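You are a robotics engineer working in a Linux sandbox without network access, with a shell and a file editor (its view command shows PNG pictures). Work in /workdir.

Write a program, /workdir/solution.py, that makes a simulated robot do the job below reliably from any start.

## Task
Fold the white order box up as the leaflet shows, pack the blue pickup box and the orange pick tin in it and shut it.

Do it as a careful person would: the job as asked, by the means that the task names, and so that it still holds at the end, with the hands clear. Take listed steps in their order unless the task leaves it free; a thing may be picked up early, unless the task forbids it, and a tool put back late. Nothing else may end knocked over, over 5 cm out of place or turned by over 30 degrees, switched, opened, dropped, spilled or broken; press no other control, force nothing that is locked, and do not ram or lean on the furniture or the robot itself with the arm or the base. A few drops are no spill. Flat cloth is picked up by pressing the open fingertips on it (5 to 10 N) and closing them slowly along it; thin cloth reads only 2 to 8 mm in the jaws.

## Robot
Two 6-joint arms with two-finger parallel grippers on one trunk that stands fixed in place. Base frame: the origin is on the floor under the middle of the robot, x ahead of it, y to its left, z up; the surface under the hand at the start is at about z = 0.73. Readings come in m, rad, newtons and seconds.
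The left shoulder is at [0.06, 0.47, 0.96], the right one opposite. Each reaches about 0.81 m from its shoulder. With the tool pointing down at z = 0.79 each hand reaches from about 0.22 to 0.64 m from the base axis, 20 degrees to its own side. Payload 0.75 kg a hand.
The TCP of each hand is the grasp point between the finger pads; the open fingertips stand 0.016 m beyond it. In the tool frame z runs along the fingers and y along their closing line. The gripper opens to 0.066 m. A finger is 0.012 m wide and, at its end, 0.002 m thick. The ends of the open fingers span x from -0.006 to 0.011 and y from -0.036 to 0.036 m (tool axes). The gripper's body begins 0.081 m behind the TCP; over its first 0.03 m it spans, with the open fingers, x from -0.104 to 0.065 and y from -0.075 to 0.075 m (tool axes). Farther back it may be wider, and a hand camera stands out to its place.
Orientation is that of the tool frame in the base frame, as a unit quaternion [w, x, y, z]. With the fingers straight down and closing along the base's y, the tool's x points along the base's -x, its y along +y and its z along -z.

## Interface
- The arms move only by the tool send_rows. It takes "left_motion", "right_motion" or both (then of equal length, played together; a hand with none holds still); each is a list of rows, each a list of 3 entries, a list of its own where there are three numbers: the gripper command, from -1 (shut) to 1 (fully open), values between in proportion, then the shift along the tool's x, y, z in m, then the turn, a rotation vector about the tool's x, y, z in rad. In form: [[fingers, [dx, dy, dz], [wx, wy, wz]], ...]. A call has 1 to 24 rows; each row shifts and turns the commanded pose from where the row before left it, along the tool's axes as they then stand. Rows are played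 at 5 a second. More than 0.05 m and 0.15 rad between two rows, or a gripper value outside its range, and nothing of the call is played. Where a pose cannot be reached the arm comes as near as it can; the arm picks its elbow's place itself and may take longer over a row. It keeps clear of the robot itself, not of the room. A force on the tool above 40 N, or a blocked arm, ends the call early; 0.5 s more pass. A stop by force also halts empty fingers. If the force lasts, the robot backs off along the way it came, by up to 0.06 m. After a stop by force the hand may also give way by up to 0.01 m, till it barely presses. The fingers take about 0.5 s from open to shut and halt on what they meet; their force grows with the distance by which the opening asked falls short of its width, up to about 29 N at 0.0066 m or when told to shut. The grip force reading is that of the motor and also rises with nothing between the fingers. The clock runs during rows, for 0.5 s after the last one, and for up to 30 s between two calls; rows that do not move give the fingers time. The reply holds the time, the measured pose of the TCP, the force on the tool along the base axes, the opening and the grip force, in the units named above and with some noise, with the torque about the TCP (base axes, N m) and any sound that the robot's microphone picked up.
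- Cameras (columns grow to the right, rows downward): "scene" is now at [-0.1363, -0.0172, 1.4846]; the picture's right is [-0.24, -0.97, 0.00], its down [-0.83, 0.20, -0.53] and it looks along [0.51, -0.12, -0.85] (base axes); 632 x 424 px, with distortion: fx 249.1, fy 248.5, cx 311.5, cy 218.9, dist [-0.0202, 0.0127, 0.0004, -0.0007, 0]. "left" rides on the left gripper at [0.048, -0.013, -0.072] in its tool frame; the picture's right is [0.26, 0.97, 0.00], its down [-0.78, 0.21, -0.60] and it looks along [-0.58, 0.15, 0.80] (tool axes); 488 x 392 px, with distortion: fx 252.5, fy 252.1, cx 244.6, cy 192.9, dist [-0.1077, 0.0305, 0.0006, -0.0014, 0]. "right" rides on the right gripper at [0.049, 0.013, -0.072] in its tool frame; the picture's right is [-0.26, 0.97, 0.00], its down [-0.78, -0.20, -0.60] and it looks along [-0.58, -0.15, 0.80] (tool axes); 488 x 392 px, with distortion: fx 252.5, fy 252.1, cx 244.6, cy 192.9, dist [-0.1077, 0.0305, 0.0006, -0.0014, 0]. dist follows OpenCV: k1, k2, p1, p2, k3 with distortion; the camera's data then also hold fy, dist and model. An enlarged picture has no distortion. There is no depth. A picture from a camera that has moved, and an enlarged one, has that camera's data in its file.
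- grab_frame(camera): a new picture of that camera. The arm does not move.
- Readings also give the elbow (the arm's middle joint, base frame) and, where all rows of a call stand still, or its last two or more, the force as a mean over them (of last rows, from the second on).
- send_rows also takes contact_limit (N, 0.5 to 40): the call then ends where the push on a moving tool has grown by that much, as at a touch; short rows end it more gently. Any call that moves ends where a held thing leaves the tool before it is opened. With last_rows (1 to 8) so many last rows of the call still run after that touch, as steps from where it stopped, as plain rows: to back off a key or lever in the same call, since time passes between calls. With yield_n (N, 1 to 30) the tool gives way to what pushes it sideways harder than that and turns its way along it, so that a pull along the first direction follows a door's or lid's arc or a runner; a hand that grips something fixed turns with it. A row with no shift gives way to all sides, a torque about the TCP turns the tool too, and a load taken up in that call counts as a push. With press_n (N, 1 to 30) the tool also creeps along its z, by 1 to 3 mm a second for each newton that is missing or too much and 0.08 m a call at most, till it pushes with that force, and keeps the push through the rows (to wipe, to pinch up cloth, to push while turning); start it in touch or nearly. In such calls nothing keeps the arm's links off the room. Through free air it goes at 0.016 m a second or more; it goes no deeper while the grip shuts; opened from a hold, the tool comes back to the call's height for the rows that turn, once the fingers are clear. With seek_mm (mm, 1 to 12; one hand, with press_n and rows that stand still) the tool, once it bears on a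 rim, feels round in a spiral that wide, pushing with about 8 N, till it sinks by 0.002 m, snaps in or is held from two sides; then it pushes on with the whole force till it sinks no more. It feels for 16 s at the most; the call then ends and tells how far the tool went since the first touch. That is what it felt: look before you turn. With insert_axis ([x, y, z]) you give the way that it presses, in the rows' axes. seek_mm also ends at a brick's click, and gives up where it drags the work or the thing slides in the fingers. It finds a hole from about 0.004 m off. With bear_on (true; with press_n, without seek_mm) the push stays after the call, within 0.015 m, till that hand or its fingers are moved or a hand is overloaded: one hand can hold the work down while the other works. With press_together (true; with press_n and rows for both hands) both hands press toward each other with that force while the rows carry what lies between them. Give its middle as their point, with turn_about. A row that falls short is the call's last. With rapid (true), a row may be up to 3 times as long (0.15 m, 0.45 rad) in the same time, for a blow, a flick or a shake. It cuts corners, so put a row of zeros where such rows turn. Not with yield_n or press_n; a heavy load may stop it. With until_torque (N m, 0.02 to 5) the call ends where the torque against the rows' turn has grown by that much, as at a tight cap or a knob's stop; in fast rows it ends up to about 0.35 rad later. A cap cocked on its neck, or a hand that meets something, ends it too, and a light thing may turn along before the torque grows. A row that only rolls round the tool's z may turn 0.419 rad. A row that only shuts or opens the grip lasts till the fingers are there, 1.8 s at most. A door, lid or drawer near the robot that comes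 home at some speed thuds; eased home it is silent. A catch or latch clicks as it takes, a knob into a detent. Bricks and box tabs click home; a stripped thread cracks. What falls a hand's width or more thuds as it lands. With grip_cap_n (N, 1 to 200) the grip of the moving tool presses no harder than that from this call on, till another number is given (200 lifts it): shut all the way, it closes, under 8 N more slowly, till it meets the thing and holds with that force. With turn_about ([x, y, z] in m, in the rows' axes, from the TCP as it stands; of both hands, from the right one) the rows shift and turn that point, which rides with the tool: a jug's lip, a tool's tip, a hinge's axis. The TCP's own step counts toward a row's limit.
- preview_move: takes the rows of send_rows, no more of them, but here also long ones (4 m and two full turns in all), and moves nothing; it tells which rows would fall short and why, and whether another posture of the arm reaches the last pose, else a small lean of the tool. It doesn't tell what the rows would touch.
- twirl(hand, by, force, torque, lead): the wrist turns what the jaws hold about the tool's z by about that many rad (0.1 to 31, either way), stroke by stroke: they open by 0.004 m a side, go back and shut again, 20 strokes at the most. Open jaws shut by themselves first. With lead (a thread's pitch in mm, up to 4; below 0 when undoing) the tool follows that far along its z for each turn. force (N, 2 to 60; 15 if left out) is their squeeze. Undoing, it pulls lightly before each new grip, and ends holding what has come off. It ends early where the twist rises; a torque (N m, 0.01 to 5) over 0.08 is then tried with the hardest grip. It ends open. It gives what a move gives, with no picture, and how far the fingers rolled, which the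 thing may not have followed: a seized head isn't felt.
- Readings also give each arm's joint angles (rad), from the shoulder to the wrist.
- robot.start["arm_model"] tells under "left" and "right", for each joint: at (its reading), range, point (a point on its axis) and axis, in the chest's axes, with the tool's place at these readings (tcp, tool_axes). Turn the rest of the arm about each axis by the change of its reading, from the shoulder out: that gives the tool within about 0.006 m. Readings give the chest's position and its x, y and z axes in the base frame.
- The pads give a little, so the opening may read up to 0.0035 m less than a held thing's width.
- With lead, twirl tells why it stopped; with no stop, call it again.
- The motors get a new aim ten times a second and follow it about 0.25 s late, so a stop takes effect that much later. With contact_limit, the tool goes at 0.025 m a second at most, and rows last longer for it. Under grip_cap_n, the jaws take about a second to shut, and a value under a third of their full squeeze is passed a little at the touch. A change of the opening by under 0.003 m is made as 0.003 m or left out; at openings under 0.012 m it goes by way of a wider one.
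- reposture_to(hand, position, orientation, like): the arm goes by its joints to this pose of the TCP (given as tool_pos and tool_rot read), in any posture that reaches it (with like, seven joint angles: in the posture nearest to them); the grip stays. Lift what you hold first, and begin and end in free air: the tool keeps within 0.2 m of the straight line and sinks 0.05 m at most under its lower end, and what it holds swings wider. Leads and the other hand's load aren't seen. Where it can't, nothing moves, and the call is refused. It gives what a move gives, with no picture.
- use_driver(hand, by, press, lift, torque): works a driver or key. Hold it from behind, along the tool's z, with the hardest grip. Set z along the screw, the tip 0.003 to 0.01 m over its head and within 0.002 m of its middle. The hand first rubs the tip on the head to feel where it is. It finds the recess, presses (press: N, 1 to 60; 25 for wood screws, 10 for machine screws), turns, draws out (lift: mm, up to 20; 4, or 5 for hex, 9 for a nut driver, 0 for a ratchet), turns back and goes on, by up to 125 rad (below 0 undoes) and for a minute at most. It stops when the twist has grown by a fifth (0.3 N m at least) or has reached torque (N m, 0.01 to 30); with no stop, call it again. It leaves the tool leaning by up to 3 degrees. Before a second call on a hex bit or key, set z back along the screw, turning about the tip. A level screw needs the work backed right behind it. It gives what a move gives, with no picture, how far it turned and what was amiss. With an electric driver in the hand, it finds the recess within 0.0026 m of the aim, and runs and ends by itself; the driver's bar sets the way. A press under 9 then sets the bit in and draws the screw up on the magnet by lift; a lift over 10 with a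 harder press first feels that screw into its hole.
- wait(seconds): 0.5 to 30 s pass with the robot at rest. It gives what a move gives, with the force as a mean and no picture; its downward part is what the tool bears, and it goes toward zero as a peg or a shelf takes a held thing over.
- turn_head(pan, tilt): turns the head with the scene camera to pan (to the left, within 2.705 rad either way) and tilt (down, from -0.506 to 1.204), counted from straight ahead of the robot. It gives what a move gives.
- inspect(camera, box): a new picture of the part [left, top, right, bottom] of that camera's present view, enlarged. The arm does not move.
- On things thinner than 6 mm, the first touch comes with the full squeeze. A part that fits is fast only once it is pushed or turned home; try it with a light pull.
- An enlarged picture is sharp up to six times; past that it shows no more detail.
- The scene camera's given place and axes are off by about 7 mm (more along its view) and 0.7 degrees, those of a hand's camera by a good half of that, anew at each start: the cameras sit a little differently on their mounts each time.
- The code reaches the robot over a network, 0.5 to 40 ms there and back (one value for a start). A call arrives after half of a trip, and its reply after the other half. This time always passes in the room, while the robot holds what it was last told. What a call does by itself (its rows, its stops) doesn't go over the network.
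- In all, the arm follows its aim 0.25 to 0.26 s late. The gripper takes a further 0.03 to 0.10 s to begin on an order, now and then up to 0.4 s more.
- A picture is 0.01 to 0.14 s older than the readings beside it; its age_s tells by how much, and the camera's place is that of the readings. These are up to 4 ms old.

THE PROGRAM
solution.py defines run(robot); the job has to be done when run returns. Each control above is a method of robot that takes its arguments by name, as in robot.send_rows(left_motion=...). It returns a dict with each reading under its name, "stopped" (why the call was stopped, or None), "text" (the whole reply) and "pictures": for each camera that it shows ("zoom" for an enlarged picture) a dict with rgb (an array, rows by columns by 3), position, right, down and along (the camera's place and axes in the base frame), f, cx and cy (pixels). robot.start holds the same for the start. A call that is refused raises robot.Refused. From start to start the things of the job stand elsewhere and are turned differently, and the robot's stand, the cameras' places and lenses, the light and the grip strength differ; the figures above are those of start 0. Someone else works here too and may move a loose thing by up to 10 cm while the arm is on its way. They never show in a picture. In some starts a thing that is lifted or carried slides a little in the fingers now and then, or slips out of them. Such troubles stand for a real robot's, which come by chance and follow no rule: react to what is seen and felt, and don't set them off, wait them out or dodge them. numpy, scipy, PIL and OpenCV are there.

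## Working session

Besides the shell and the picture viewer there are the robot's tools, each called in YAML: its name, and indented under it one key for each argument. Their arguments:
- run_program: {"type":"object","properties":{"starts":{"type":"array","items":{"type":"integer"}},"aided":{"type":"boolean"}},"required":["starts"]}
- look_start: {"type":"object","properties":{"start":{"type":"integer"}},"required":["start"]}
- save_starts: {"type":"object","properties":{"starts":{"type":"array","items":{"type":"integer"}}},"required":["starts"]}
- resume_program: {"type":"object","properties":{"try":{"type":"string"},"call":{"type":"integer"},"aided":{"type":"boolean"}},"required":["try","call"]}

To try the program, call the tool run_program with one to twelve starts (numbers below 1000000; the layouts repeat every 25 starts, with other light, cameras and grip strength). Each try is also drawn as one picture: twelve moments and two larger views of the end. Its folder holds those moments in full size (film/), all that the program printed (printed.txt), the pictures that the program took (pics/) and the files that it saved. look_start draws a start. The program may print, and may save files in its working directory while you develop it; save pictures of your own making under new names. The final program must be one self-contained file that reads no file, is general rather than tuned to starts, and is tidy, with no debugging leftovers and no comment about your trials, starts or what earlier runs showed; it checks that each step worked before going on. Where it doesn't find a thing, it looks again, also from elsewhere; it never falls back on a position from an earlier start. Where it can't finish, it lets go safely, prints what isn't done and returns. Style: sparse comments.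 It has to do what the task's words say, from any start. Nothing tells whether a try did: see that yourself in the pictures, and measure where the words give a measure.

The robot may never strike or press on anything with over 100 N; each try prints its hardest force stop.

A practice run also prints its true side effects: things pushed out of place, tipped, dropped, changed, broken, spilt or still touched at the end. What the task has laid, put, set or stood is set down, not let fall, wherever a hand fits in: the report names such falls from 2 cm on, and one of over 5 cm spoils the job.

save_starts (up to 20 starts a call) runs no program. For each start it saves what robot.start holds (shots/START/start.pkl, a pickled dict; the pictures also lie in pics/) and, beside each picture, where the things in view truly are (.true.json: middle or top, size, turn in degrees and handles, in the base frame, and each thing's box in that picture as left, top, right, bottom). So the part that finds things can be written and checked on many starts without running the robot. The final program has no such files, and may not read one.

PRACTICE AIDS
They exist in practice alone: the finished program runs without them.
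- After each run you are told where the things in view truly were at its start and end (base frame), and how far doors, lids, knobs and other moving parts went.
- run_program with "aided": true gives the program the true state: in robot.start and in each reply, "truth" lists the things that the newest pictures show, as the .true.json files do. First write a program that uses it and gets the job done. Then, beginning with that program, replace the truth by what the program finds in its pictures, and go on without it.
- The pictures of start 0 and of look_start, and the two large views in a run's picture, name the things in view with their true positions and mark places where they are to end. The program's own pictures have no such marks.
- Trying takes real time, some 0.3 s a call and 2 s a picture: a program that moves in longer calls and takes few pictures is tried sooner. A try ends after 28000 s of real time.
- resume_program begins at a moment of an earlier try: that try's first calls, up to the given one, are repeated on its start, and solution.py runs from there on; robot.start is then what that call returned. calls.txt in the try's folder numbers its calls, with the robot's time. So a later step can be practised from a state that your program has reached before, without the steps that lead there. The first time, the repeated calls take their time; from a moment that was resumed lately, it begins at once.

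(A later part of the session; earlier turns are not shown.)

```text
truly, at the start (base frame, m): white order box middle [0.379, 0.021, 0.731], turned 0.0 degrees; blue pickup box middle [0.425, -0.25, 0.749], turned -2.0 degrees; white order box inside top [0.379, 0.023, 0.733], turned 0.0 degrees; orange pick tin middle [0.418, -0.337, 0.747], turned -10.0 degrees; white order box inner wall middle [0.379, -0.157, 0.731], turned to 0.0 degrees (shut 90.0, open 0.0); order board middle [0.421, -0.292, 0.734], turned -5.0 degrees; white order box wall top middle [0.379, -0.129, 0.731], turned to -0.0 degrees (shut 90.0, open 0.0); white order box front wall middle [0.379, -0.101, 0.731], turned to -0.0 degrees (shut 90.0, open 0.0); white order box left side middle [0.262, 0.021, 0.731], turned to 0.0 degrees (shut 90.0, open 0.0); white order box left front ear middle [0.262, -0.101, 0.731], turned to -0.0 degrees (shut 90.0, open 0.0); white order box back wall middle [0.379, 0.143, 0.731], turned to -0.0 degrees (shut 90.0, open 0.0); white order box right side middle [0.496, 0.021, 0.731], turned to 0.0 degrees (shut 90.0, open 0.0); white order box left back ear middle [0.262, 0.142, 0.731], turned to 0.0 degrees (shut 90.0, open 0.0); white order box right front ear middle [0.495, -0.101, 0.731], turned to -0.0 degrees (shut 90.0, open 0.0); white order box right back ear middle [0.495, 0.142, 0.731], turned to 0.0 degrees (shut 90.0, open 0.0); white order box lid middle [0.379, 0.259, 0.731], turned to 0.0 degrees (shut 90.0, open 0.0)
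truly, at the end (base frame, m): white order box middle [0.374, 0.018, 0.731], turned -8.0 degrees; order board middle [0.421, -0.292, 0.734], turned -5.0 degrees; white order box wall top middle [0.361, -0.074, 0.782], turned to 85.8 degrees (shut 90.0, open 0.0); white order box front wall middle [0.361, -0.077, 0.757], turned to 89.4 degrees (shut 90.0, open 0.0); white order box inner wall middle [0.362, -0.07, 0.757], turned to 93.3 degrees (shut 90.0, open 0.0); white order box lid flap middle [0.362, -0.066, 0.754], turned to 85.4 degrees (shut 90.0, open 0.0); white order box lid middle [0.375, 0.025, 0.778], turned to 94.4 degrees (shut 90.0, open 0.0); white order box left side middle [0.283, 0.031, 0.757], turned to 89.6 degrees (shut 90.0, open 0.0); white order box left lid wing middle [0.293, 0.034, 0.759], turned to 102.7 degrees (shut 90.0, open 0.0); white order box right lid wing middle [0.456, 0.011, 0.759], turned to 102.6 degrees (shut 90.0, open 0.0); white order box right side middle [0.465, 0.006, 0.757], turned to 89.6 degrees (shut 90.0, open 0.0); white order box back wall middle [0.387, 0.115, 0.757], turned to 87.7 degrees (shut 90.0, open 0.0); yellow band t-shirt middle [0.705, 0.514, 0.765], its own corners (two of the hem, then the upper outer ends) [[0.701, 0.433, 0.732], [0.682, 0.509, 0.731], [0.803, 0.53, 0.731], [0.632, 0.453, 0.733]], the middle of its top edge [0.758, 0.606, 0.732], 17% lying open
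truly, parts that move: white order box inner wall turns from 90 (shut) to 0 (open) degrees: 0 at the start, 0 to 110.3 on the way, 93.3 at the end; white order box wall top turns from 90 (shut) to 0 (open) degrees: -0 at the start, -0.1 to 98.2 on the way, 85.8 at the end; white order box front wall turns from 90 (shut) to 0 (open) degrees: -0 at the start, -0 to 90.5 on the way, 89.4 at the end; white order box left side turns from 90 (shut) to 0 (open) degrees: 0 at the start, 0 to 139.4 on the way, 89.6 at the end; white order box left front ear turns from 90 (shut) to 0 (open) degrees: -0 at the start, -8.9 to 165.6 on the way, 89.6 at the end; white order box back wall turns from 90 (shut) to 0 (open) degrees: -0 at the start, -2.8 to 90.5 on the way, 87.7 at the end; white order box right side turns from 90 (shut) to 0 (open) degrees: 0 at the start, 0 to 134.9 on the way, 89.6 at the end; white order box left back ear turns from 90 (shut) to 0 (open) degrees: 0 at the start, -8.9 to 167.6 on the way, 89.5 at the end

start 121: the program ran to its end; ended at 901 s after 900 calls; force stops 0; side effects: none; picture: runs/095_start121/film.png
truly, at the start (base frame, m): white order box middle [0.407, 0.057, 0.731], turned 9.0 degrees; blue pickup box middle [0.437, -0.261, 0.749], turned 71.0 degrees; white order box inside top [0.407, 0.058, 0.733], turned 9.0 degrees; orange pick tin middle [0.517, -0.294, 0.747], turned 63.0 degrees; white order box left side middle [0.292, 0.038, 0.731], turned to 0.0 degrees (shut 90.0, open 0.0); white order box left back ear middle [0.273, 0.158, 0.731], turned to 0.0 degrees (shut 90.0, open 0.0); white order box back wall middle [0.388, 0.177, 0.731], turned to -0.0 degrees (shut 90.0, open 0.0); white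 order box front wall middle [0.427, -0.064, 0.731], turned to -0.0 degrees (shut 90.0, open 0.0); white order box left front ear middle [0.312, -0.083, 0.731], turned to -0.0 degrees (shut 90.0, open 0.0); white order box right side middle [0.522, 0.075, 0.731], turned to 0.0 degrees (shut 90.0, open 0.0); white order box wall top middle [0.431, -0.092, 0.731], turned to -0.0 degrees (shut 90.0, open 0.0); order board middle [0.476, -0.277, 0.734], turned 68.0 degrees; white order box right back ear middle [0.503, 0.195, 0.731], turned to 0.0 degrees (shut 90.0, open 0.0); white order box inner wall middle [0.436, -0.119, 0.731], turned to -0.0 degrees (shut 90.0, open 0.0); white order box lid middle [0.369, 0.292, 0.731], turned to -0.0 degrees (shut 90.0, open 0.0); white order box left lid wing middle [0.263, 0.278, 0.731], turned to 0.0 degrees (shut 90.0, open 0.0)
truly, at the end (base frame, m): white order box middle [0.382, 0.038, 0.731], turned -9.0 degrees; order board middle [0.475, -0.277, 0.734], turned 68.0 degrees; white order box wall top middle [0.368, -0.054, 0.782], turned to 88.1 degrees (shut 90.0, open 0.0); white order box front wall middle [0.368, -0.057, 0.757], turned to 89.4 degrees (shut 90.0, open 0.0); white order box left front ear middle [0.307, -0.045, 0.757], turned to 89.6 degrees (shut 90.0, open 0.0); white order box inner wall middle [0.369, -0.05, 0.757], turned to 91.1 degrees (shut 90.0, open 0.0); white order box lid flap middle [0.369, -0.046, 0.754], turned to 85.3 degrees (shut 90.0, open 0.0); white order box lid middle [0.383, 0.045, 0.778], turned to 94.4 degrees (shut 90.0, open 0.0); white order box left side middle [0.291, 0.052, 0.757], turned to 89.6 degrees (shut 90.0, open 0.0); white order box left lid wing middle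 [0.301, 0.055, 0.759], turned to 102.6 degrees (shut 90.0, open 0.0); white order box right lid wing middle [0.465, 0.03, 0.759], turned to 102.6 degrees (shut 90.0, open 0.0); white order box right side middle [0.473, 0.025, 0.757], turned to 89.6 degrees (shut 90.0, open 0.0); white order box back wall middle [0.397, 0.135, 0.757], turned to 87.7 degrees (shut 90.0, open 0.0)
truly, parts that move: white order box left side turns from 90 (shut) to 0 (open) degrees: 0 at the start, 0 to 141.3 on the way, 89.6 at the end; white order box left back ear turns from 90 (shut) to 0 (open) degrees: 0 at the start, -13.7 to 166.4 on the way, 89.5 at the end; white order box back wall turns from 90 (shut) to 0 (open) degrees: -0 at the start, -3.3 to 90.5 on the way, 87.7 at the end; white order box front wall turns from 90 (shut) to 0 (open) degrees: -0 at the start, -0 to 90.6 on the way, 89.4 at the end; white order box left front ear turns from 90 (shut) to 0 (open) degrees: -0 at the start, -13.7 to 165.3 on the way, 89.6 at the end; white order box right side turns from 90 (shut) to 0 (open) degrees: 0 at the start, 0 to 135.6 on the way, 89.6 at the end; white order box wall top turns from 90 (shut) to 0 (open) degrees: -0 at the start, -0.1 to 98 on the way, 88.1 at the end; white order box right back ear turns from 90 (shut) to 0 (open) degrees: 0 at the start, -2 to 168.6 on the way, 89.5 at the end

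start 122: the program ran to its end; ended at 882 s after 883 calls; force stops 0; side effects: none; picture: runs/095_start122/film.png
truly, at the start (base frame, m): white order box middle [0.467, 0.078, 0.731], turned -15.0 degrees; blue pickup box middle [0.374, -0.303, 0.749], turned 64.0 degrees; white order box inside top [0.468, 0.08, 0.733], turned -15.0 degrees; orange pick tin middle [0.451, -0.345, 0.747], turned 56.0 degrees; order board middle [0.411, -0.323, 0.734], turned 61.0 degrees; white order box inner wall middle [0.42, -0.094, 0.731], turned to 0.0 degrees (shut 90.0, open 0.0); white order box left side middle [0.355, 0.109, 0.731], turned to 0.0 degrees (shut 90.0, open 0.0); white order box left front ear middle [0.322, -0.009, 0.731], turned to -0.0 degrees (shut 90.0, open 0.0); white order box wall top middle [0.427, -0.067, 0.731], turned to -0.0 degrees (shut 90.0, open 0.0); white order box front wall middle [0.435, -0.039, 0.731], turned to -0.0 degrees (shut 90.0, open 0.0); white order box left back ear middle [0.387, 0.226, 0.731], turned to 0.0 degrees (shut 90.0, open 0.0); white order box right front ear middle [0.547, -0.071, 0.731], turned to -0.0 degrees (shut 90.0, open 0.0); white order box back wall middle [0.5, 0.195, 0.731], turned to -0.0 degrees (shut 90.0, open 0.0); white order box right side middle [0.58, 0.047, 0.731], turned to 0.0 degrees (shut 90.0, open 0.0); white order box left lid wing middle [0.429, 0.339, 0.731], turned to 0.0 degrees (shut 90.0, open 0.0)
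truly, at the end (base frame, m): white order box middle [0.374, 0.019, 0.731], turned -10.0 degrees; order board middle [0.411, -0.323, 0.734], turned 61.0 degrees; white order box wall top middle [0.357, -0.073, 0.782], turned to 88.2 degrees (shut 90.0, open 0.0); white order box front wall middle [0.356, -0.076, 0.757], turned to 89.4 degrees (shut 90.0, open 0.0); white order box inner wall middle [0.357, -0.069, 0.757], turned to 90.9 degrees (shut 90.0, open 0.0); white order box left front ear middle [0.295, -0.061, 0.757], turned to 89.6 degrees (shut 90.0, open 0.0); white order box lid flap middle [0.358, -0.064, 0.754], turned to 85.4 degrees (shut 90.0, open 0.0); white order box lid middle [0.375, 0.026, 0.778], turned to 94.4 degrees (shut 90.0, open 0.0); white order box left side middle [0.284, 0.036, 0.757], turned to 89.6 degrees (shut 90.0, open 0.0); white order box left lid wing middle [0.293, 0.039, 0.759], turned to 102.7 degrees (shut 90.0, open 0.0); white order box right lid wing middle [0.456, 0.009, 0.759], turned to 102.7 degrees (shut 90.0, open 0.0); white order box right side middle [0.464, 0.003, 0.757], turned to 89.6 degrees (shut 90.0, open 0.0); white order box back wall middle [0.391, 0.115, 0.757], turned to 87.7 degrees (shut 90.0, open 0.0)
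truly, parts that move: white order box inner wall turns from 90 (shut) to 0 (open) degrees: 0 at the start, 0 to 110.2 on the way, 90.9 at the end; white order box left side turns from 90 (shut) to 0 (open) degrees: 0 at the start, 0 to 140.5 on the way, 89.6 at the end; white order box left front ear turns from 90 (shut) to 0 (open) degrees: -0 at the start, -11.4 to 165.1 on the way, 89.6 at the end; white order box wall top turns from 90 (shut) to 0 (open) degrees: -0 at the start, -0.1 to 98 on the way, 88.2 at the end; white order box front wall turns from 90 (shut) to 0 (open) degrees: -0 at the start, -0 to 90.5 on the way, 89.4 at the end; white order box left back ear turns from 90 (shut) to 0 (open) degrees: 0 at the start, -11.4 to 168.2 on the way, 89.5 at the end; white order box right front ear turns from 90 (shut) to 0 (open) degrees: -0 at the start, -1.4 to 168.4 on the way, 89.6 at the end; white order box back wall turns from 90 (shut) to 0 (open) degrees: -0 at the start, -3.6 to 90.5 on the way, 87.7 at the end

start 123: the program ran to its end; ended at 890 s after 898 calls; force stops 0; side effects: none; picture: runs/095_start123/film.png
truly, at the start (base frame, m): white order box middle [0.407, 0.106, 0.731], turned 15.0 degrees; blue pickup box middle [0.458, -0.27, 0.749], turned 140.0 degrees; white order box inside top [0.407, 0.108, 0.733], turned 15.0 degrees; orange pick tin middle [0.518, -0.207, 0.747], turned 132.0 degrees; white order box left side middle [0.294, 0.077, 0.731], turned to 0.0 degrees (shut 90.0, open 0.0); white order box left front ear middle [0.325, -0.042, 0.731], turned to -0.0 degrees (shut 90.0, open 0.0); white order box left back ear middle [0.264, 0.194, 0.731], turned to 0.0 degrees (shut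 90.0, open 0.0); order board middle [0.487, -0.239, 0.734], turned 137.0 degrees; white order box front wall middle [0.438, -0.012, 0.731], turned to -0.0 degrees (shut 90.0, open 0.0); white order box back wall middle [0.377, 0.224, 0.731], turned to -0.0 degrees (shut 90.0, open 0.0); white order box wall top middle [0.445, -0.039, 0.731], turned to -0.0 degrees (shut 90.0, open 0.0); white order box inner wall middle [0.452, -0.066, 0.731], turned to 0.0 degrees (shut 90.0, open 0.0); white order box left lid wing middle [0.243, 0.313, 0.731], turned to 0.0 degrees (shut 90.0, open 0.0); white order box right side middle [0.52, 0.135, 0.731], turned to 0.0 degrees (shut 90.0, open 0.0); white order box lid middle [0.347, 0.337, 0.731], turned to 0.0 degrees (shut 90.0, open 0.0); white order box right front ear middle [0.551, 0.017, 0.731], turned to -0.0 degrees (shut 90.0, open 0.0)
truly, at the end (base frame, m): white order box wall top middle [0.362, -0.06, 0.782], turned to 84.4 degrees (shut 90.0, open 0.0); order board middle [0.487, -0.239, 0.734], turned 137.0 degrees; white order box front wall middle [0.362, -0.063, 0.757], turned to 89.5 degrees (shut 90.0, open 0.0); white order box left front ear middle [0.301, -0.051, 0.757], turned to 89.6 degrees (shut 90.0, open 0.0); white order box inner wall middle [0.363, -0.056, 0.758], turned to 94.7 degrees (shut 90.0, open 0.0); white order box lid flap middle [0.364, -0.052, 0.754], turned to 85.3 degrees (shut 90.0, open 0.0); white order box lid middle [0.377, 0.04, 0.778], turned to 94.4 degrees (shut 90.0, open 0.0); white order box left side middle [0.285, 0.046, 0.757], turned to 89.6 degrees (shut 90.0, open 0.0); white order box left lid wing middle [0.295, 0.049, 0.759], turned to 102.7 degrees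 (shut 90.0, open 0.0); white order box right lid wing middle [0.459, 0.025, 0.759], turned to 102.6 degrees (shut 90.0, open 0.0); white order box right side middle [0.467, 0.019, 0.757], turned to 89.6 degrees (shut 90.0, open 0.0); white order box back wall middle [0.39, 0.129, 0.757], turned to 87.7 degrees (shut 90.0, open 0.0)
truly, parts that move: white order box left side turns from 90 (shut) to 0 (open) degrees: 0 at the start, 0 to 139.8 on the way, 89.6 at the end; white order box left front ear turns from 90 (shut) to 0 (open) degrees: -0 at the start, -9.9 to 164.3 on the way, 89.6 at the end; white order box left back ear turns from 90 (shut) to 0 (open) degrees: 0 at the start, -9.9 to 166.7 on the way, 89.5 at the end; white order box front wall turns from 90 (shut) to 0 (open) degrees: -0 at the start, -0 to 90.5 on the way, 89.5 at the end; white order box back wall turns from 90 (shut) to 0 (open) degrees: -0 at the start, -2.8 to 90.5 on the way, 87.7 at the end; white order box wall top turns from 90 (shut) to 0 (open) degrees: -0 at the start, -0.1 to 98 on the way, 84.4 at the end; white order box inner wall turns from 90 (shut) to 0 (open) degrees: 0 at the start, 0 to 110.3 on the way, 94.7 at the end; white order box left lid wing turns from 90 (shut) to 0 (open) degrees: 0 at the start, 0 to 172 on the way, 102.7 at the end
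```

```bash
cd /workdir; ls runs/095_start112 runs/095_start112/film; ls runs/095_start112/pics | tail -30 | tr '\n' ' '; cat runs/095_start1*/printed.txt; cat v/pp.py
```

```text
runs/095_start112:
calls.txt
film
film.png
pics
printed.txt
solution.py

runs/095_start112/film:
00_0s.png
01_40s.png
02_70s.png
03_112s.png
04_157s.png
05_223s.png
06_282s.png
07_387s.png
08_533s.png
09_703s.png
10_780s.png
11_878s.png
861_zoom.json 861_zoom.png 862_left.json 862_left.png 863_right.json 863_right.png 864_zoom.json 864_zoom.png 868_right.json 868_right.png 871_right.json 871_right.png 872_zoom.json 872_zoom.png 893_right.json 893_right.png 894_zoom.json 894_zoom.png 895_left.json 895_left.png 896_right.json 896_right.png 897_zoom.json 897_zoom.png 927_left.json 927_left.png 928_right.json 928_right.png 929_zoom.json 929_zoom.png Step broken off: the orange pick tin was not gripped
import cv2,numpy as np,glob,sys
d=sys.argv[1]
f=[x for x in sorted(glob.glob(f'runs/{d}/pics/*.png'),key=lambda x:int(x.split('/')[-1].split('_')[0])) if '/000_' not in x]
C=[(int(l.split()[0]),float(l.split()[1])) for l in open(f'runs/{d}/calls.txt') if l.split()[-1] in ('grab_frame','inspect')]
if len(sys.argv)==2: print(' '.join(f"{c}{x.split('_')[-1][0]}" for (c,t),x in zip(C,f) if c>400)); sys.exit()
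g=[x for x,(k,t) in zip(f,C) if str(k) in sys.argv[2].split(',')]
ims=[cv2.resize((255*(cv2.imread(x)/255.)**0.7).astype(np.uint8),(420,310)) for x in g]
while len(ims)%3: ims.append(ims[0]*0)
cv2.imwrite('v/m.png',np.vstack([np.hstack(ims[i:i+3]) for i in range(0,len(ims),3)]))
```

View /workdir/runs/095_start115/film.png

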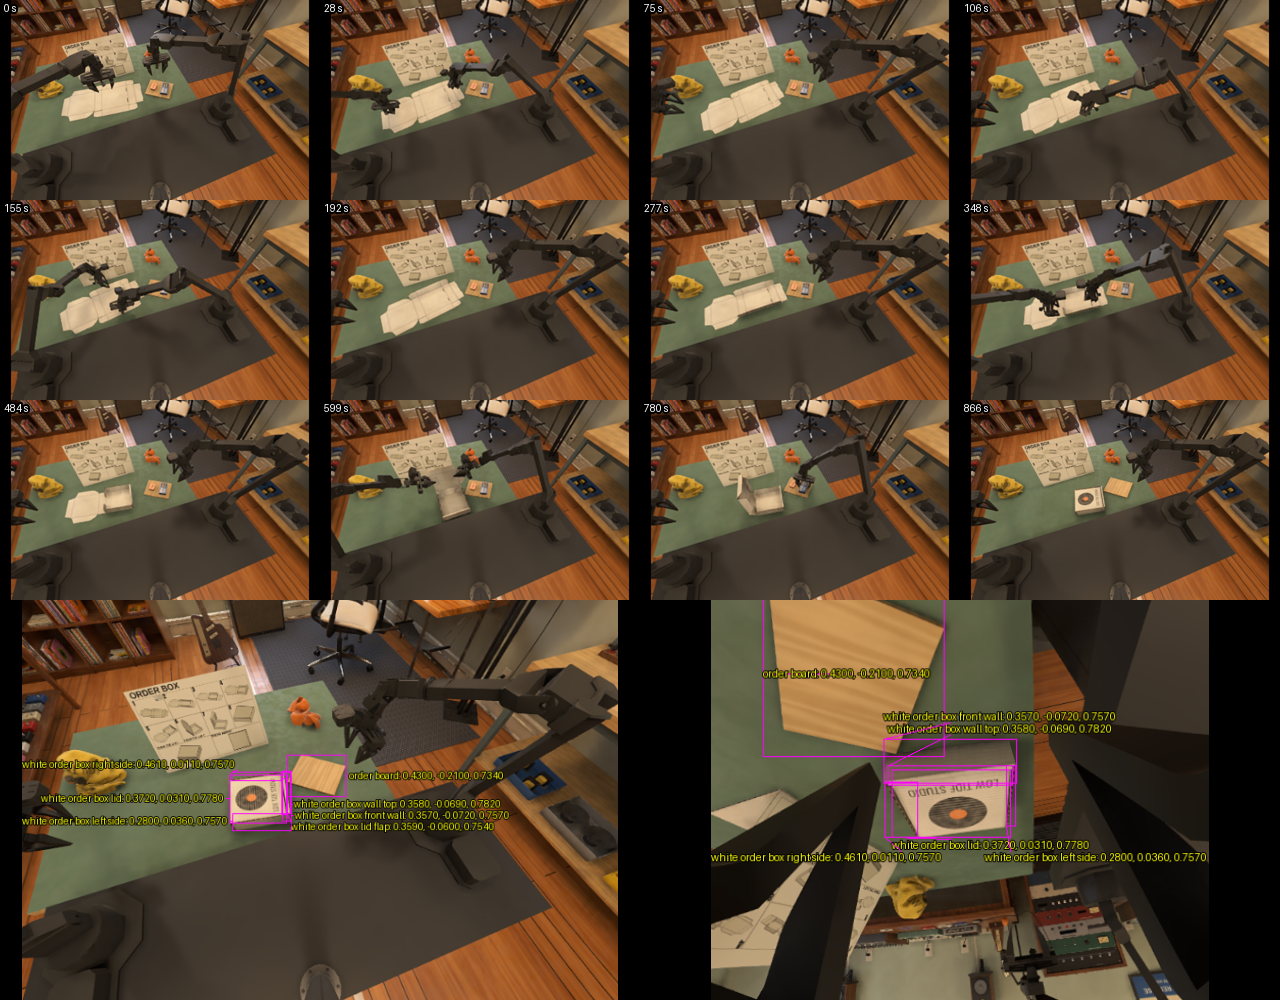

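```bash
cd /workdir && cat > v/ends.py <<'E'
import cv2,numpy as np,glob,sys
ims=[]
for d in sorted(glob.glob(f'runs/{sys.argv[1]}_start*')):
    z=sorted(glob.glob(d+'/pics/*_zoom.png'),key=lambda x:int(x.split('/')[-1].split('_')[0]))
    for x in z[-2:]:
        im=cv2.imread(x); im=cv2.resize(np.clip(im*(200/np.percentile(im,98)),0,255).astype(np.uint8),(252,172),interpolation=cv2.INTER_AREA)
        cv2.putText(im,d.split('start')[1],(3,14),0,0.5,(0,255,255),1); ims.append(im)
while len(ims)%6: ims.append(ims[0]*0)
cv2.imwrite('v/m.png',np.vstack([np.hstack(ims[i:i+6]) for i in range(0,len(ims),6)]))
E
python v/ends.py 095; python v/pp.py 095_start117 | tr ' ' '\n' | tail -42 | tr '\n' ' '
```

```text
822z 823l 824r 825z 828r 831r 832z 851r 852z 853l 854r 855z 856r 857z 860r 861z 864r 865z 868r 869z 872l 873r 874z 879r 882r 883z 909r 910z 911l 912r 913z 916r 919r 920z 943r 944z 945l 946r 947z 976l 977r 978z 
```

View /workdir/v/m.png

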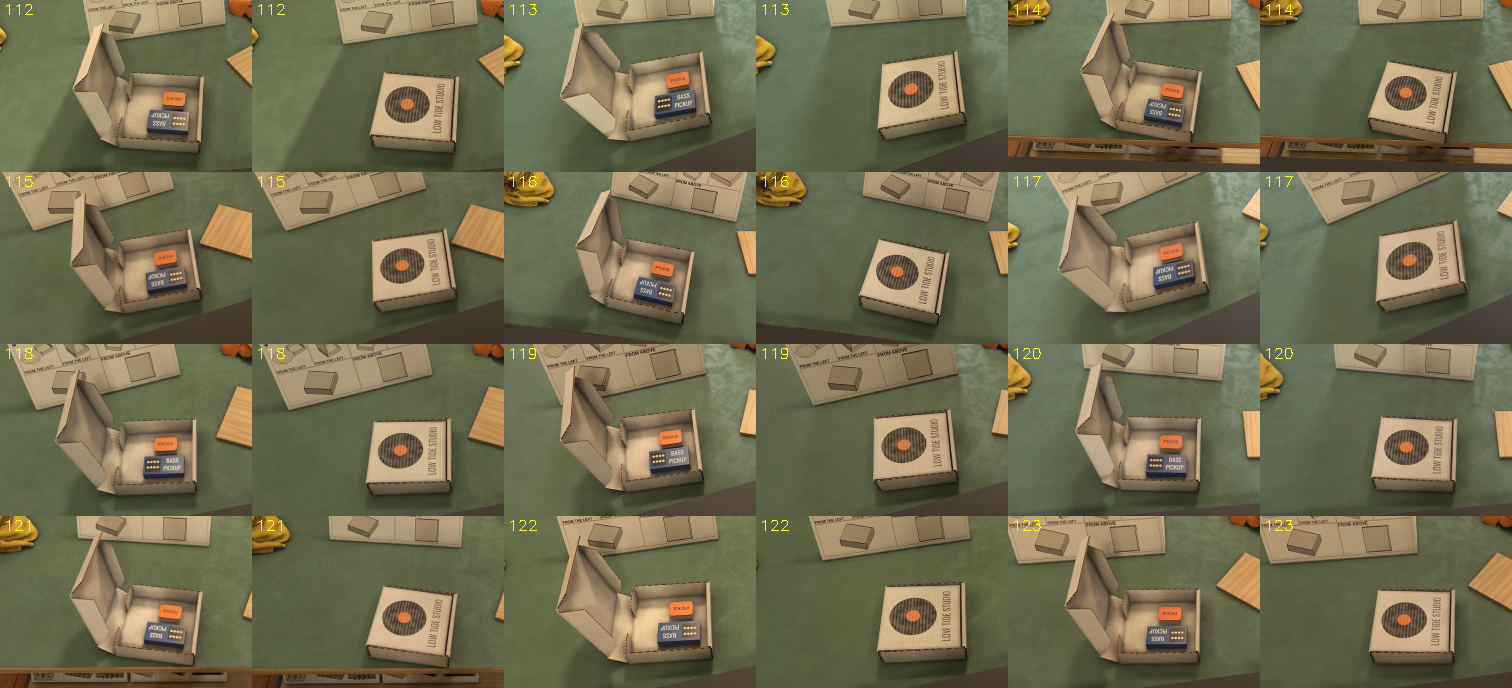

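```bash
cd /workdir && python v/pp.py 095_start117 852,856,857,860,861,864,865,868,869,879,882,883; sed -n '850,910p' runs/095_start117/calls.txt | awk '{printf "%s:%s:%s ", $1,$2,substr($4,1,4)}'
```

```text
850:827.7:send 851:827.7:grab 852:827.7:insp 853:829.6:grab 854:829.6:grab 855:829.7:insp 856:832.8:grab 857:832.8:insp 858:834.7:prev 859:838.0:send 860:838.0:grab 861:838.0:insp 862:841.8:prev 863:844.7:send 864:844.8:grab 865:844.8:insp 866:847.6:prev 867:851.1:send 868:851.2:grab 869:851.2:insp 870:854.0:prev 871:857.1:send 872:857.1:grab 873:857.1:grab 874:857.2:insp 875:860.9:prev 876:866.5:send 877:866.5:prev 878:869.7:send 879:869.7:grab 880:869.7:prev 881:871.3:send 882:871.3:grab 883:871.3:insp 884:872.1:prev 885:877.4:send 886:877.5:prev 887:882.8:send 888:882.8:prev 889:884.0:send 890:884.0:prev 891:885.4:send 892:885.4:prev 893:886.8:send 894:886.8:prev 895:888.1:send 896:888.1:prev 897:889.5:send 898:889.5:prev 899:890.8:send 900:890.9:prev 901:892.2:send 902:892.2:prev 903:893.7:send 904:893.8:prev 905:895.1:send 906:895.9:repo 907:895.9:prev 908:899.6:send 909:899.6:grab 910:899.7:insp 
```

View /workdir/v/m.png

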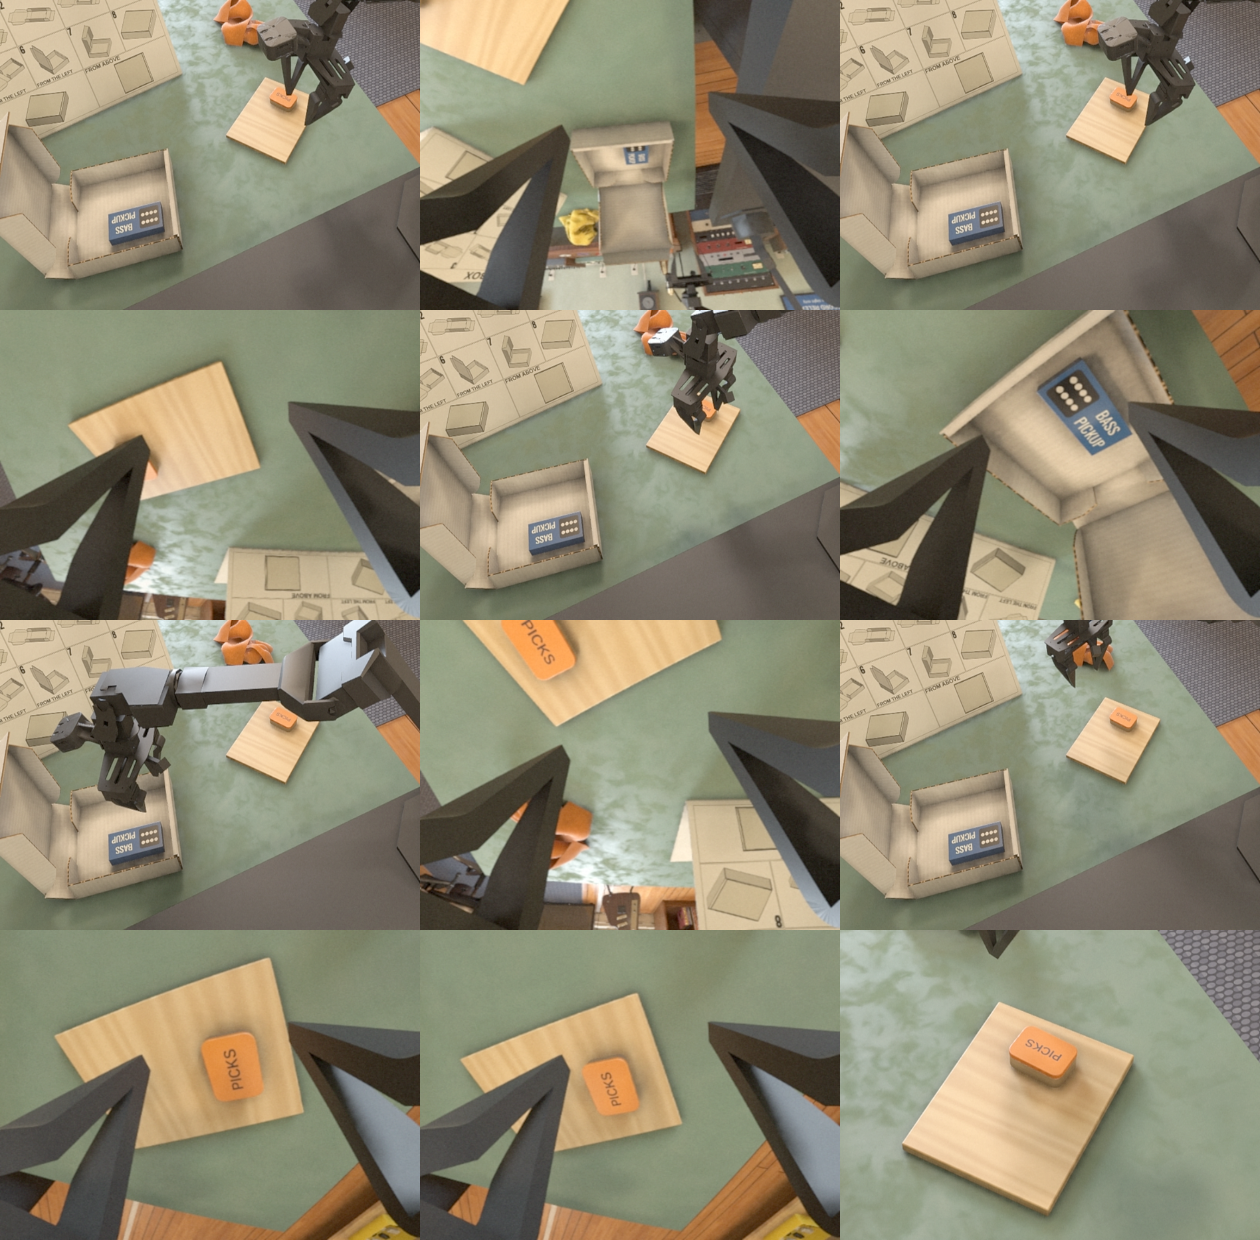

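```bash
cd /workdir && python v/pp.py 095_start117 883,909,910,916,919,920
```

```text
(no output)
```

View /workdir/v/m.png

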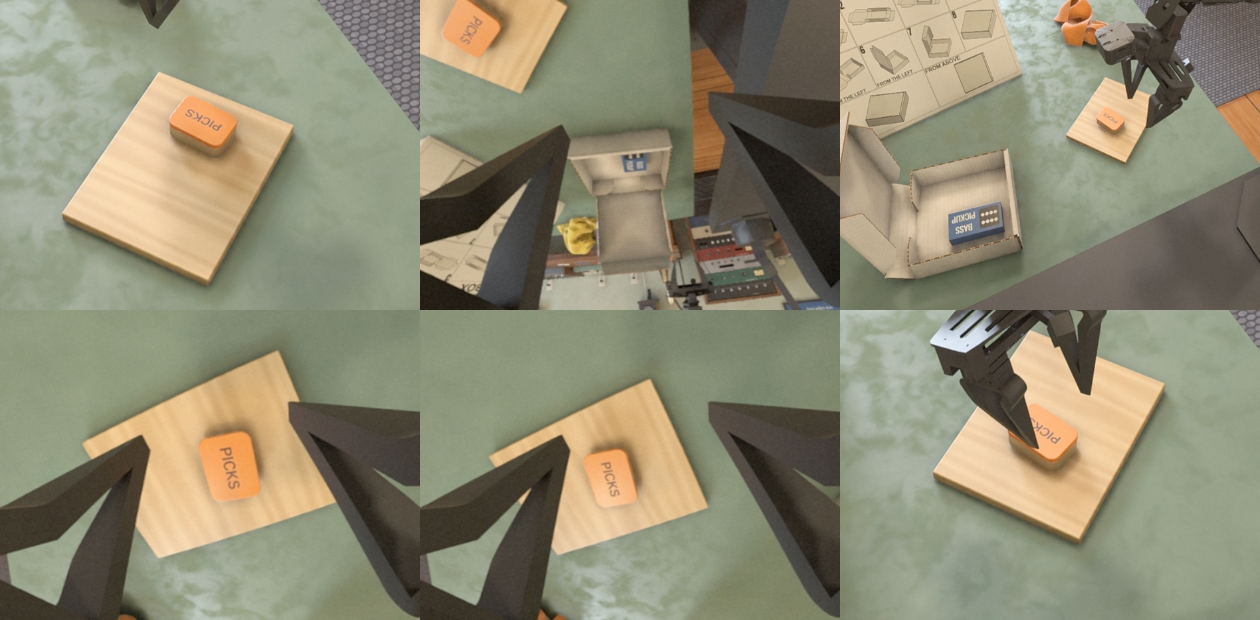

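run_program:
  starts: [104,124,125,126,127,128,129,130,131,132,133,136]
  aided: false

```text
start 104: the program ran to its end; ended at 1102 s after 1004 calls; force stops 0; side effects: none; picture: runs/096_start104/film.png
truly, at the start (base frame, m): white order box middle [0.418, 0.097, 0.731], turned 10.0 degrees; blue pickup box middle [0.538, -0.286, 0.749], turned -108.0 degrees; white order box inside top [0.418, 0.098, 0.733], turned 10.0 degrees; orange pick tin middle [0.457, -0.255, 0.747], turned -116.0 degrees; white order box back wall middle [0.397, 0.217, 0.731], turned to -0.0 degrees (shut 90.0, open 0.0); white order box left back ear middle [0.282, 0.196, 0.731], turned to 0.0 degrees (shut 90.0, open 0.0); white order box left side middle [0.303, 0.076, 0.731], turned to 0.0 degrees (shut 90.0, open 0.0); order board middle [0.499, -0.271, 0.734], turned -111.0 degrees; white order box inner wall middle [0.449, -0.079, 0.731], turned to 0.0 degrees (shut 90.0, open 0.0); white order box left front ear middle [0.324, -0.044, 0.731], turned to -0.0 degrees (shut 90.0, open 0.0); white order box right back ear middle [0.511, 0.236, 0.731], turned to 0.0 degrees (shut 90.0, open 0.0); white order box wall top middle [0.444, -0.051, 0.731], turned to -0.0 degrees (shut 90.0, open 0.0); white order box right side middle [0.533, 0.117, 0.731], turned to 0.0 degrees (shut 90.0, open 0.0); white order box lid middle [0.376, 0.331, 0.731], turned to 0.0 degrees (shut 90.0, open 0.0); white order box front wall middle [0.439, -0.023, 0.731], turned to -0.0 degrees (shut 90.0, open 0.0); white order box left lid wing middle [0.271, 0.316, 0.731], turned to 0.0 degrees (shut 90.0, open 0.0)
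truly, at the end (base frame, m): white order box middle [0.37, 0.029, 0.731], turned -8.0 degrees; white order box wall top middle [0.358, -0.064, 0.782], turned to 78.5 degrees (shut 90.0, open 0.0); order board middle [0.499, -0.271, 0.734], turned -111.0 degrees; white order box front wall middle [0.358, -0.067, 0.757], turned to 89.6 degrees (shut 90.0, open 0.0); white order box inner wall middle [0.359, -0.06, 0.758], turned to 100.6 degrees (shut 90.0, open 0.0); white order box left front ear middle [0.296, -0.055, 0.757], turned to 89.6 degrees (shut 90.0, open 0.0); white order box lid flap middle [0.359, -0.055, 0.754], turned to 85.4 degrees (shut 90.0, open 0.0); white order box lid middle [0.371, 0.036, 0.778], turned to 94.4 degrees (shut 90.0, open 0.0); white order box left side middle [0.28, 0.041, 0.757], turned to 89.6 degrees (shut 90.0, open 0.0); white order box left lid wing middle [0.289, 0.044, 0.759], turned to 102.6 degrees (shut 90.0, open 0.0); white order box right lid wing middle [0.453, 0.022, 0.759], turned to 102.6 degrees (shut 90.0, open 0.0); white order box right side middle [0.461, 0.017, 0.757], turned to 89.6 degrees (shut 90.0, open 0.0); white order box back wall middle [0.383, 0.126, 0.757], turned to 87.7 degrees (shut 90.0, open 0.0)
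truly, parts that move: white order box back wall turns from 90 (shut) to 0 (open) degrees: -0 at the start, -3.2 to 90.5 on the way, 87.7 at the end; white order box left back ear turns from 90 (shut) to 0 (open) degrees: 0 at the start, -10.2 to 165.3 on the way, 89.8 at the end; white order box left side turns from 90 (shut) to 0 (open) degrees: 0 at the start, 0 to 140.2 on the way, 89.6 at the end; white order box inner wall turns from 90 (shut) to 0 (open) degrees: 0 at the start, 0 to 111.8 on the way, 100.6 at the end; white order box left front ear turns from 90 (shut) to 0 (open) degrees: -0 at the start, -10.3 to 165.2 on the way, 89.6 at the end; white order box right back ear turns from 90 (shut) to 0 (open) degrees: 0 at the start, -1.6 to 167.1 on the way, 89.7 at the end; white order box wall top turns from 90 (shut) to 0 (open) degrees: -0 at the start, -0.1 to 85.9 on the way, 78.5 at the end; white order box right side turns from 90 (shut) to 0 (open) degrees: 0 at the start, 0 to 135.2 on the way, 89.6 at the end
Step broken off: a wing was not pinched flat

start 124: the program ran to its end; ended at 954 s after 912 calls; force stops 0; side effects: none; picture: runs/096_start124/film.png
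truly, at the start (base frame, m): white order box middle [0.432, 0.08, 0.731], turned 7.0 degrees; blue pickup box middle [0.514, -0.272, 0.749], turned 134.0 degrees; white order box inside top [0.432, 0.081, 0.733], turned 7.0 degrees; orange pick tin middle [0.58, -0.215, 0.747], turned 126.0 degrees; white order box left side middle [0.316, 0.067, 0.731], turned to 0.0 degrees (shut 90.0, open 0.0); white order box left front ear middle [0.33, -0.055, 0.731], turned to -0.0 degrees (shut 90.0, open 0.0); white order box left back ear middle [0.303, 0.187, 0.731], turned to 0.0 degrees (shut 90.0, open 0.0); white order box inner wall middle [0.453, -0.097, 0.731], turned to 0.0 degrees (shut 90.0, open 0.0); white order box wall top middle [0.449, -0.069, 0.731], turned to -0.0 degrees (shut 90.0, open 0.0); white order box front wall middle [0.446, -0.041, 0.731], turned to -0.0 degrees (shut 90.0, open 0.0); white order box back wall middle [0.419, 0.201, 0.731], turned to -0.0 degrees (shut 90.0, open 0.0); white order box left lid wing middle [0.299, 0.308, 0.731], turned to 0.0 degrees (shut 90.0, open 0.0); order board middle [0.546, -0.244, 0.734], turned 131.0 degrees; white order box lid middle [0.405, 0.317, 0.731], turned to 0.0 degrees (shut 90.0, open 0.0); white order box right front ear middle [0.562, -0.029, 0.731], turned to -0.0 degrees (shut 90.0, open 0.0); white order box right side middle [0.548, 0.093, 0.731], turned to 0.0 degrees (shut 90.0, open 0.0)
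truly, at the end (base frame, m): white order box middle [0.378, 0.029, 0.731], turned -10.0 degrees; white order box wall top middle [0.362, -0.063, 0.782], turned to 82.6 degrees (shut 90.0, open 0.0); white order box front wall middle [0.361, -0.066, 0.757], turned to 89.5 degrees (shut 90.0, open 0.0); white order box inner wall middle [0.362, -0.059, 0.758], turned to 96.5 degrees (shut 90.0, open 0.0); white order box left front ear middle [0.3, -0.052, 0.757], turned to 89.6 degrees (shut 90.0, open 0.0); white order box lid flap middle [0.363, -0.055, 0.754], turned to 85.4 degrees (shut 90.0, open 0.0); order board middle [0.546, -0.244, 0.734], turned 131.0 degrees; white order box lid middle [0.379, 0.036, 0.778], turned to 94.4 degrees (shut 90.0, open 0.0); white order box left side middle [0.287, 0.045, 0.757], turned to 89.6 degrees (shut 90.0, open 0.0); white order box left lid wing middle [0.297, 0.047, 0.759], turned to 102.7 degrees (shut 90.0, open 0.0); white order box right lid wing middle [0.46, 0.019, 0.759], turned to 102.6 degrees (shut 90.0, open 0.0); white order box right side middle [0.468, 0.014, 0.757], turned to 89.6 degrees (shut 90.0, open 0.0); white order box back wall middle [0.394, 0.125, 0.757], turned to 87.7 degrees (shut 90.0, open 0.0)
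truly, parts that move: white order box left side turns from 90 (shut) to 0 (open) degrees: 0 at the start, 0 to 139 on the way, 89.6 at the end; white order box left front ear turns from 90 (shut) to 0 (open) degrees: -0 at the start, -8.5 to 165.8 on the way, 89.6 at the end; white order box left back ear turns from 90 (shut) to 0 (open) degrees: 0 at the start, -8.5 to 168.6 on the way, 89.6 at the end; white order box inner wall turns from 90 (shut) to 0 (open) degrees: 0 at the start, 0 to 111.6 on the way, 96.5 at the end; white order box wall top turns from 90 (shut) to 0 (open) degrees: -0 at the start, -0.1 to 90 on the way, 82.6 at the end; white order box front wall turns from 90 (shut) to 0 (open) degrees: -0 at the start, -0 to 90.5 on the way, 89.5 at the end; white order box back wall turns from 90 (shut) to 0 (open) degrees: -0 at the start, -3.1 to 90.5 on the way, 87.7 at the end; white order box left lid wing turns from 90 (shut) to 0 (open) degrees: 0 at the start, -0.1 to 172 on the way, 102.7 at the end

start 125: the program ran to its end; ended at 947 s after 907 calls; force stops 0; side effects: none; picture: runs/096_start125/film.png
truly, at the start (base frame, m): white order box middle [0.43, 0.108, 0.731], turned 34.0 degrees; blue pickup box middle [0.451, -0.264, 0.749], turned -178.0 degrees; white order box inside top [0.429, 0.11, 0.733], turned 34.0 degrees; orange pick tin middle [0.452, -0.177, 0.747], turned 174.0 degrees; white order box left side middle [0.334, 0.043, 0.731], turned to 0.0 degrees (shut 90.0, open 0.0); white order box left back ear middle [0.266, 0.143, 0.731], turned to 0.0 degrees (shut 90.0, open 0.0); white order box back wall middle [0.362, 0.209, 0.731], turned to -0.0 degrees (shut 90.0, open 0.0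); white order box left front ear middle [0.403, -0.058, 0.731], turned to -0.0 degrees (shut 90.0, open 0.0); white order box front wall middle [0.499, 0.007, 0.731], turned to -0.0 degrees (shut 90.0, open 0.0); white order box left lid wing middle [0.206, 0.248, 0.731], turned to 0.0 degrees (shut 90.0, open 0.0); white order box right side middle [0.527, 0.174, 0.731], turned to 0.0 degrees (shut 90.0, open 0.0); white order box wall top middle [0.515, -0.016, 0.731], turned to -0.0 degrees (shut 90.0, open 0.0); white order box lid middle [0.297, 0.305, 0.731], turned to -0.0 degrees (shut 90.0, open 0.0); white order box right back ear middle [0.459, 0.274, 0.731], turned to 0.0 degrees (shut 90.0, open 0.0); white order box inner wall middle [0.53, -0.039, 0.731], turned to 0.0 degrees (shut 90.0, open 0.0); order board middle [0.452, -0.222, 0.734], turned 179.0 degrees
truly, at the end (base frame, m): white order box middle [0.384, 0.035, 0.731], turned -11.0 degrees; order board middle [0.452, -0.222, 0.734], turned 179.0 degrees; white order box wall top middle [0.367, -0.057, 0.782], turned to 81.2 degrees (shut 90.0, open 0.0); white order box front wall middle [0.367, -0.061, 0.757], turned to 89.5 degrees (shut 90.0, open 0.0); white order box left front ear middle [0.306, -0.046, 0.757], turned to 89.6 degrees (shut 90.0, open 0.0); white order box inner wall middle [0.368, -0.054, 0.758], turned to 97.9 degrees (shut 90.0, open 0.0); white order box lid flap middle [0.369, -0.049, 0.754], turned to 85.4 degrees (shut 90.0, open 0.0); white order box lid middle [0.386, 0.041, 0.778], turned to 94.4 degrees (shut 90.0, open 0.0); white order box left side middle [0.294, 0.051, 0.757], turned to 89.6 degrees (shut 90.0, open 0.0); white order box left lid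 wing middle [0.304, 0.054, 0.759], turned to 102.6 degrees (shut 90.0, open 0.0); white order box right lid wing middle [0.466, 0.024, 0.759], turned to 102.6 degrees (shut 90.0, open 0.0); white order box right side middle [0.474, 0.018, 0.757], turned to 89.6 degrees (shut 90.0, open 0.0); white order box back wall middle [0.402, 0.13, 0.757], turned to 87.7 degrees (shut 90.0, open 0.0)
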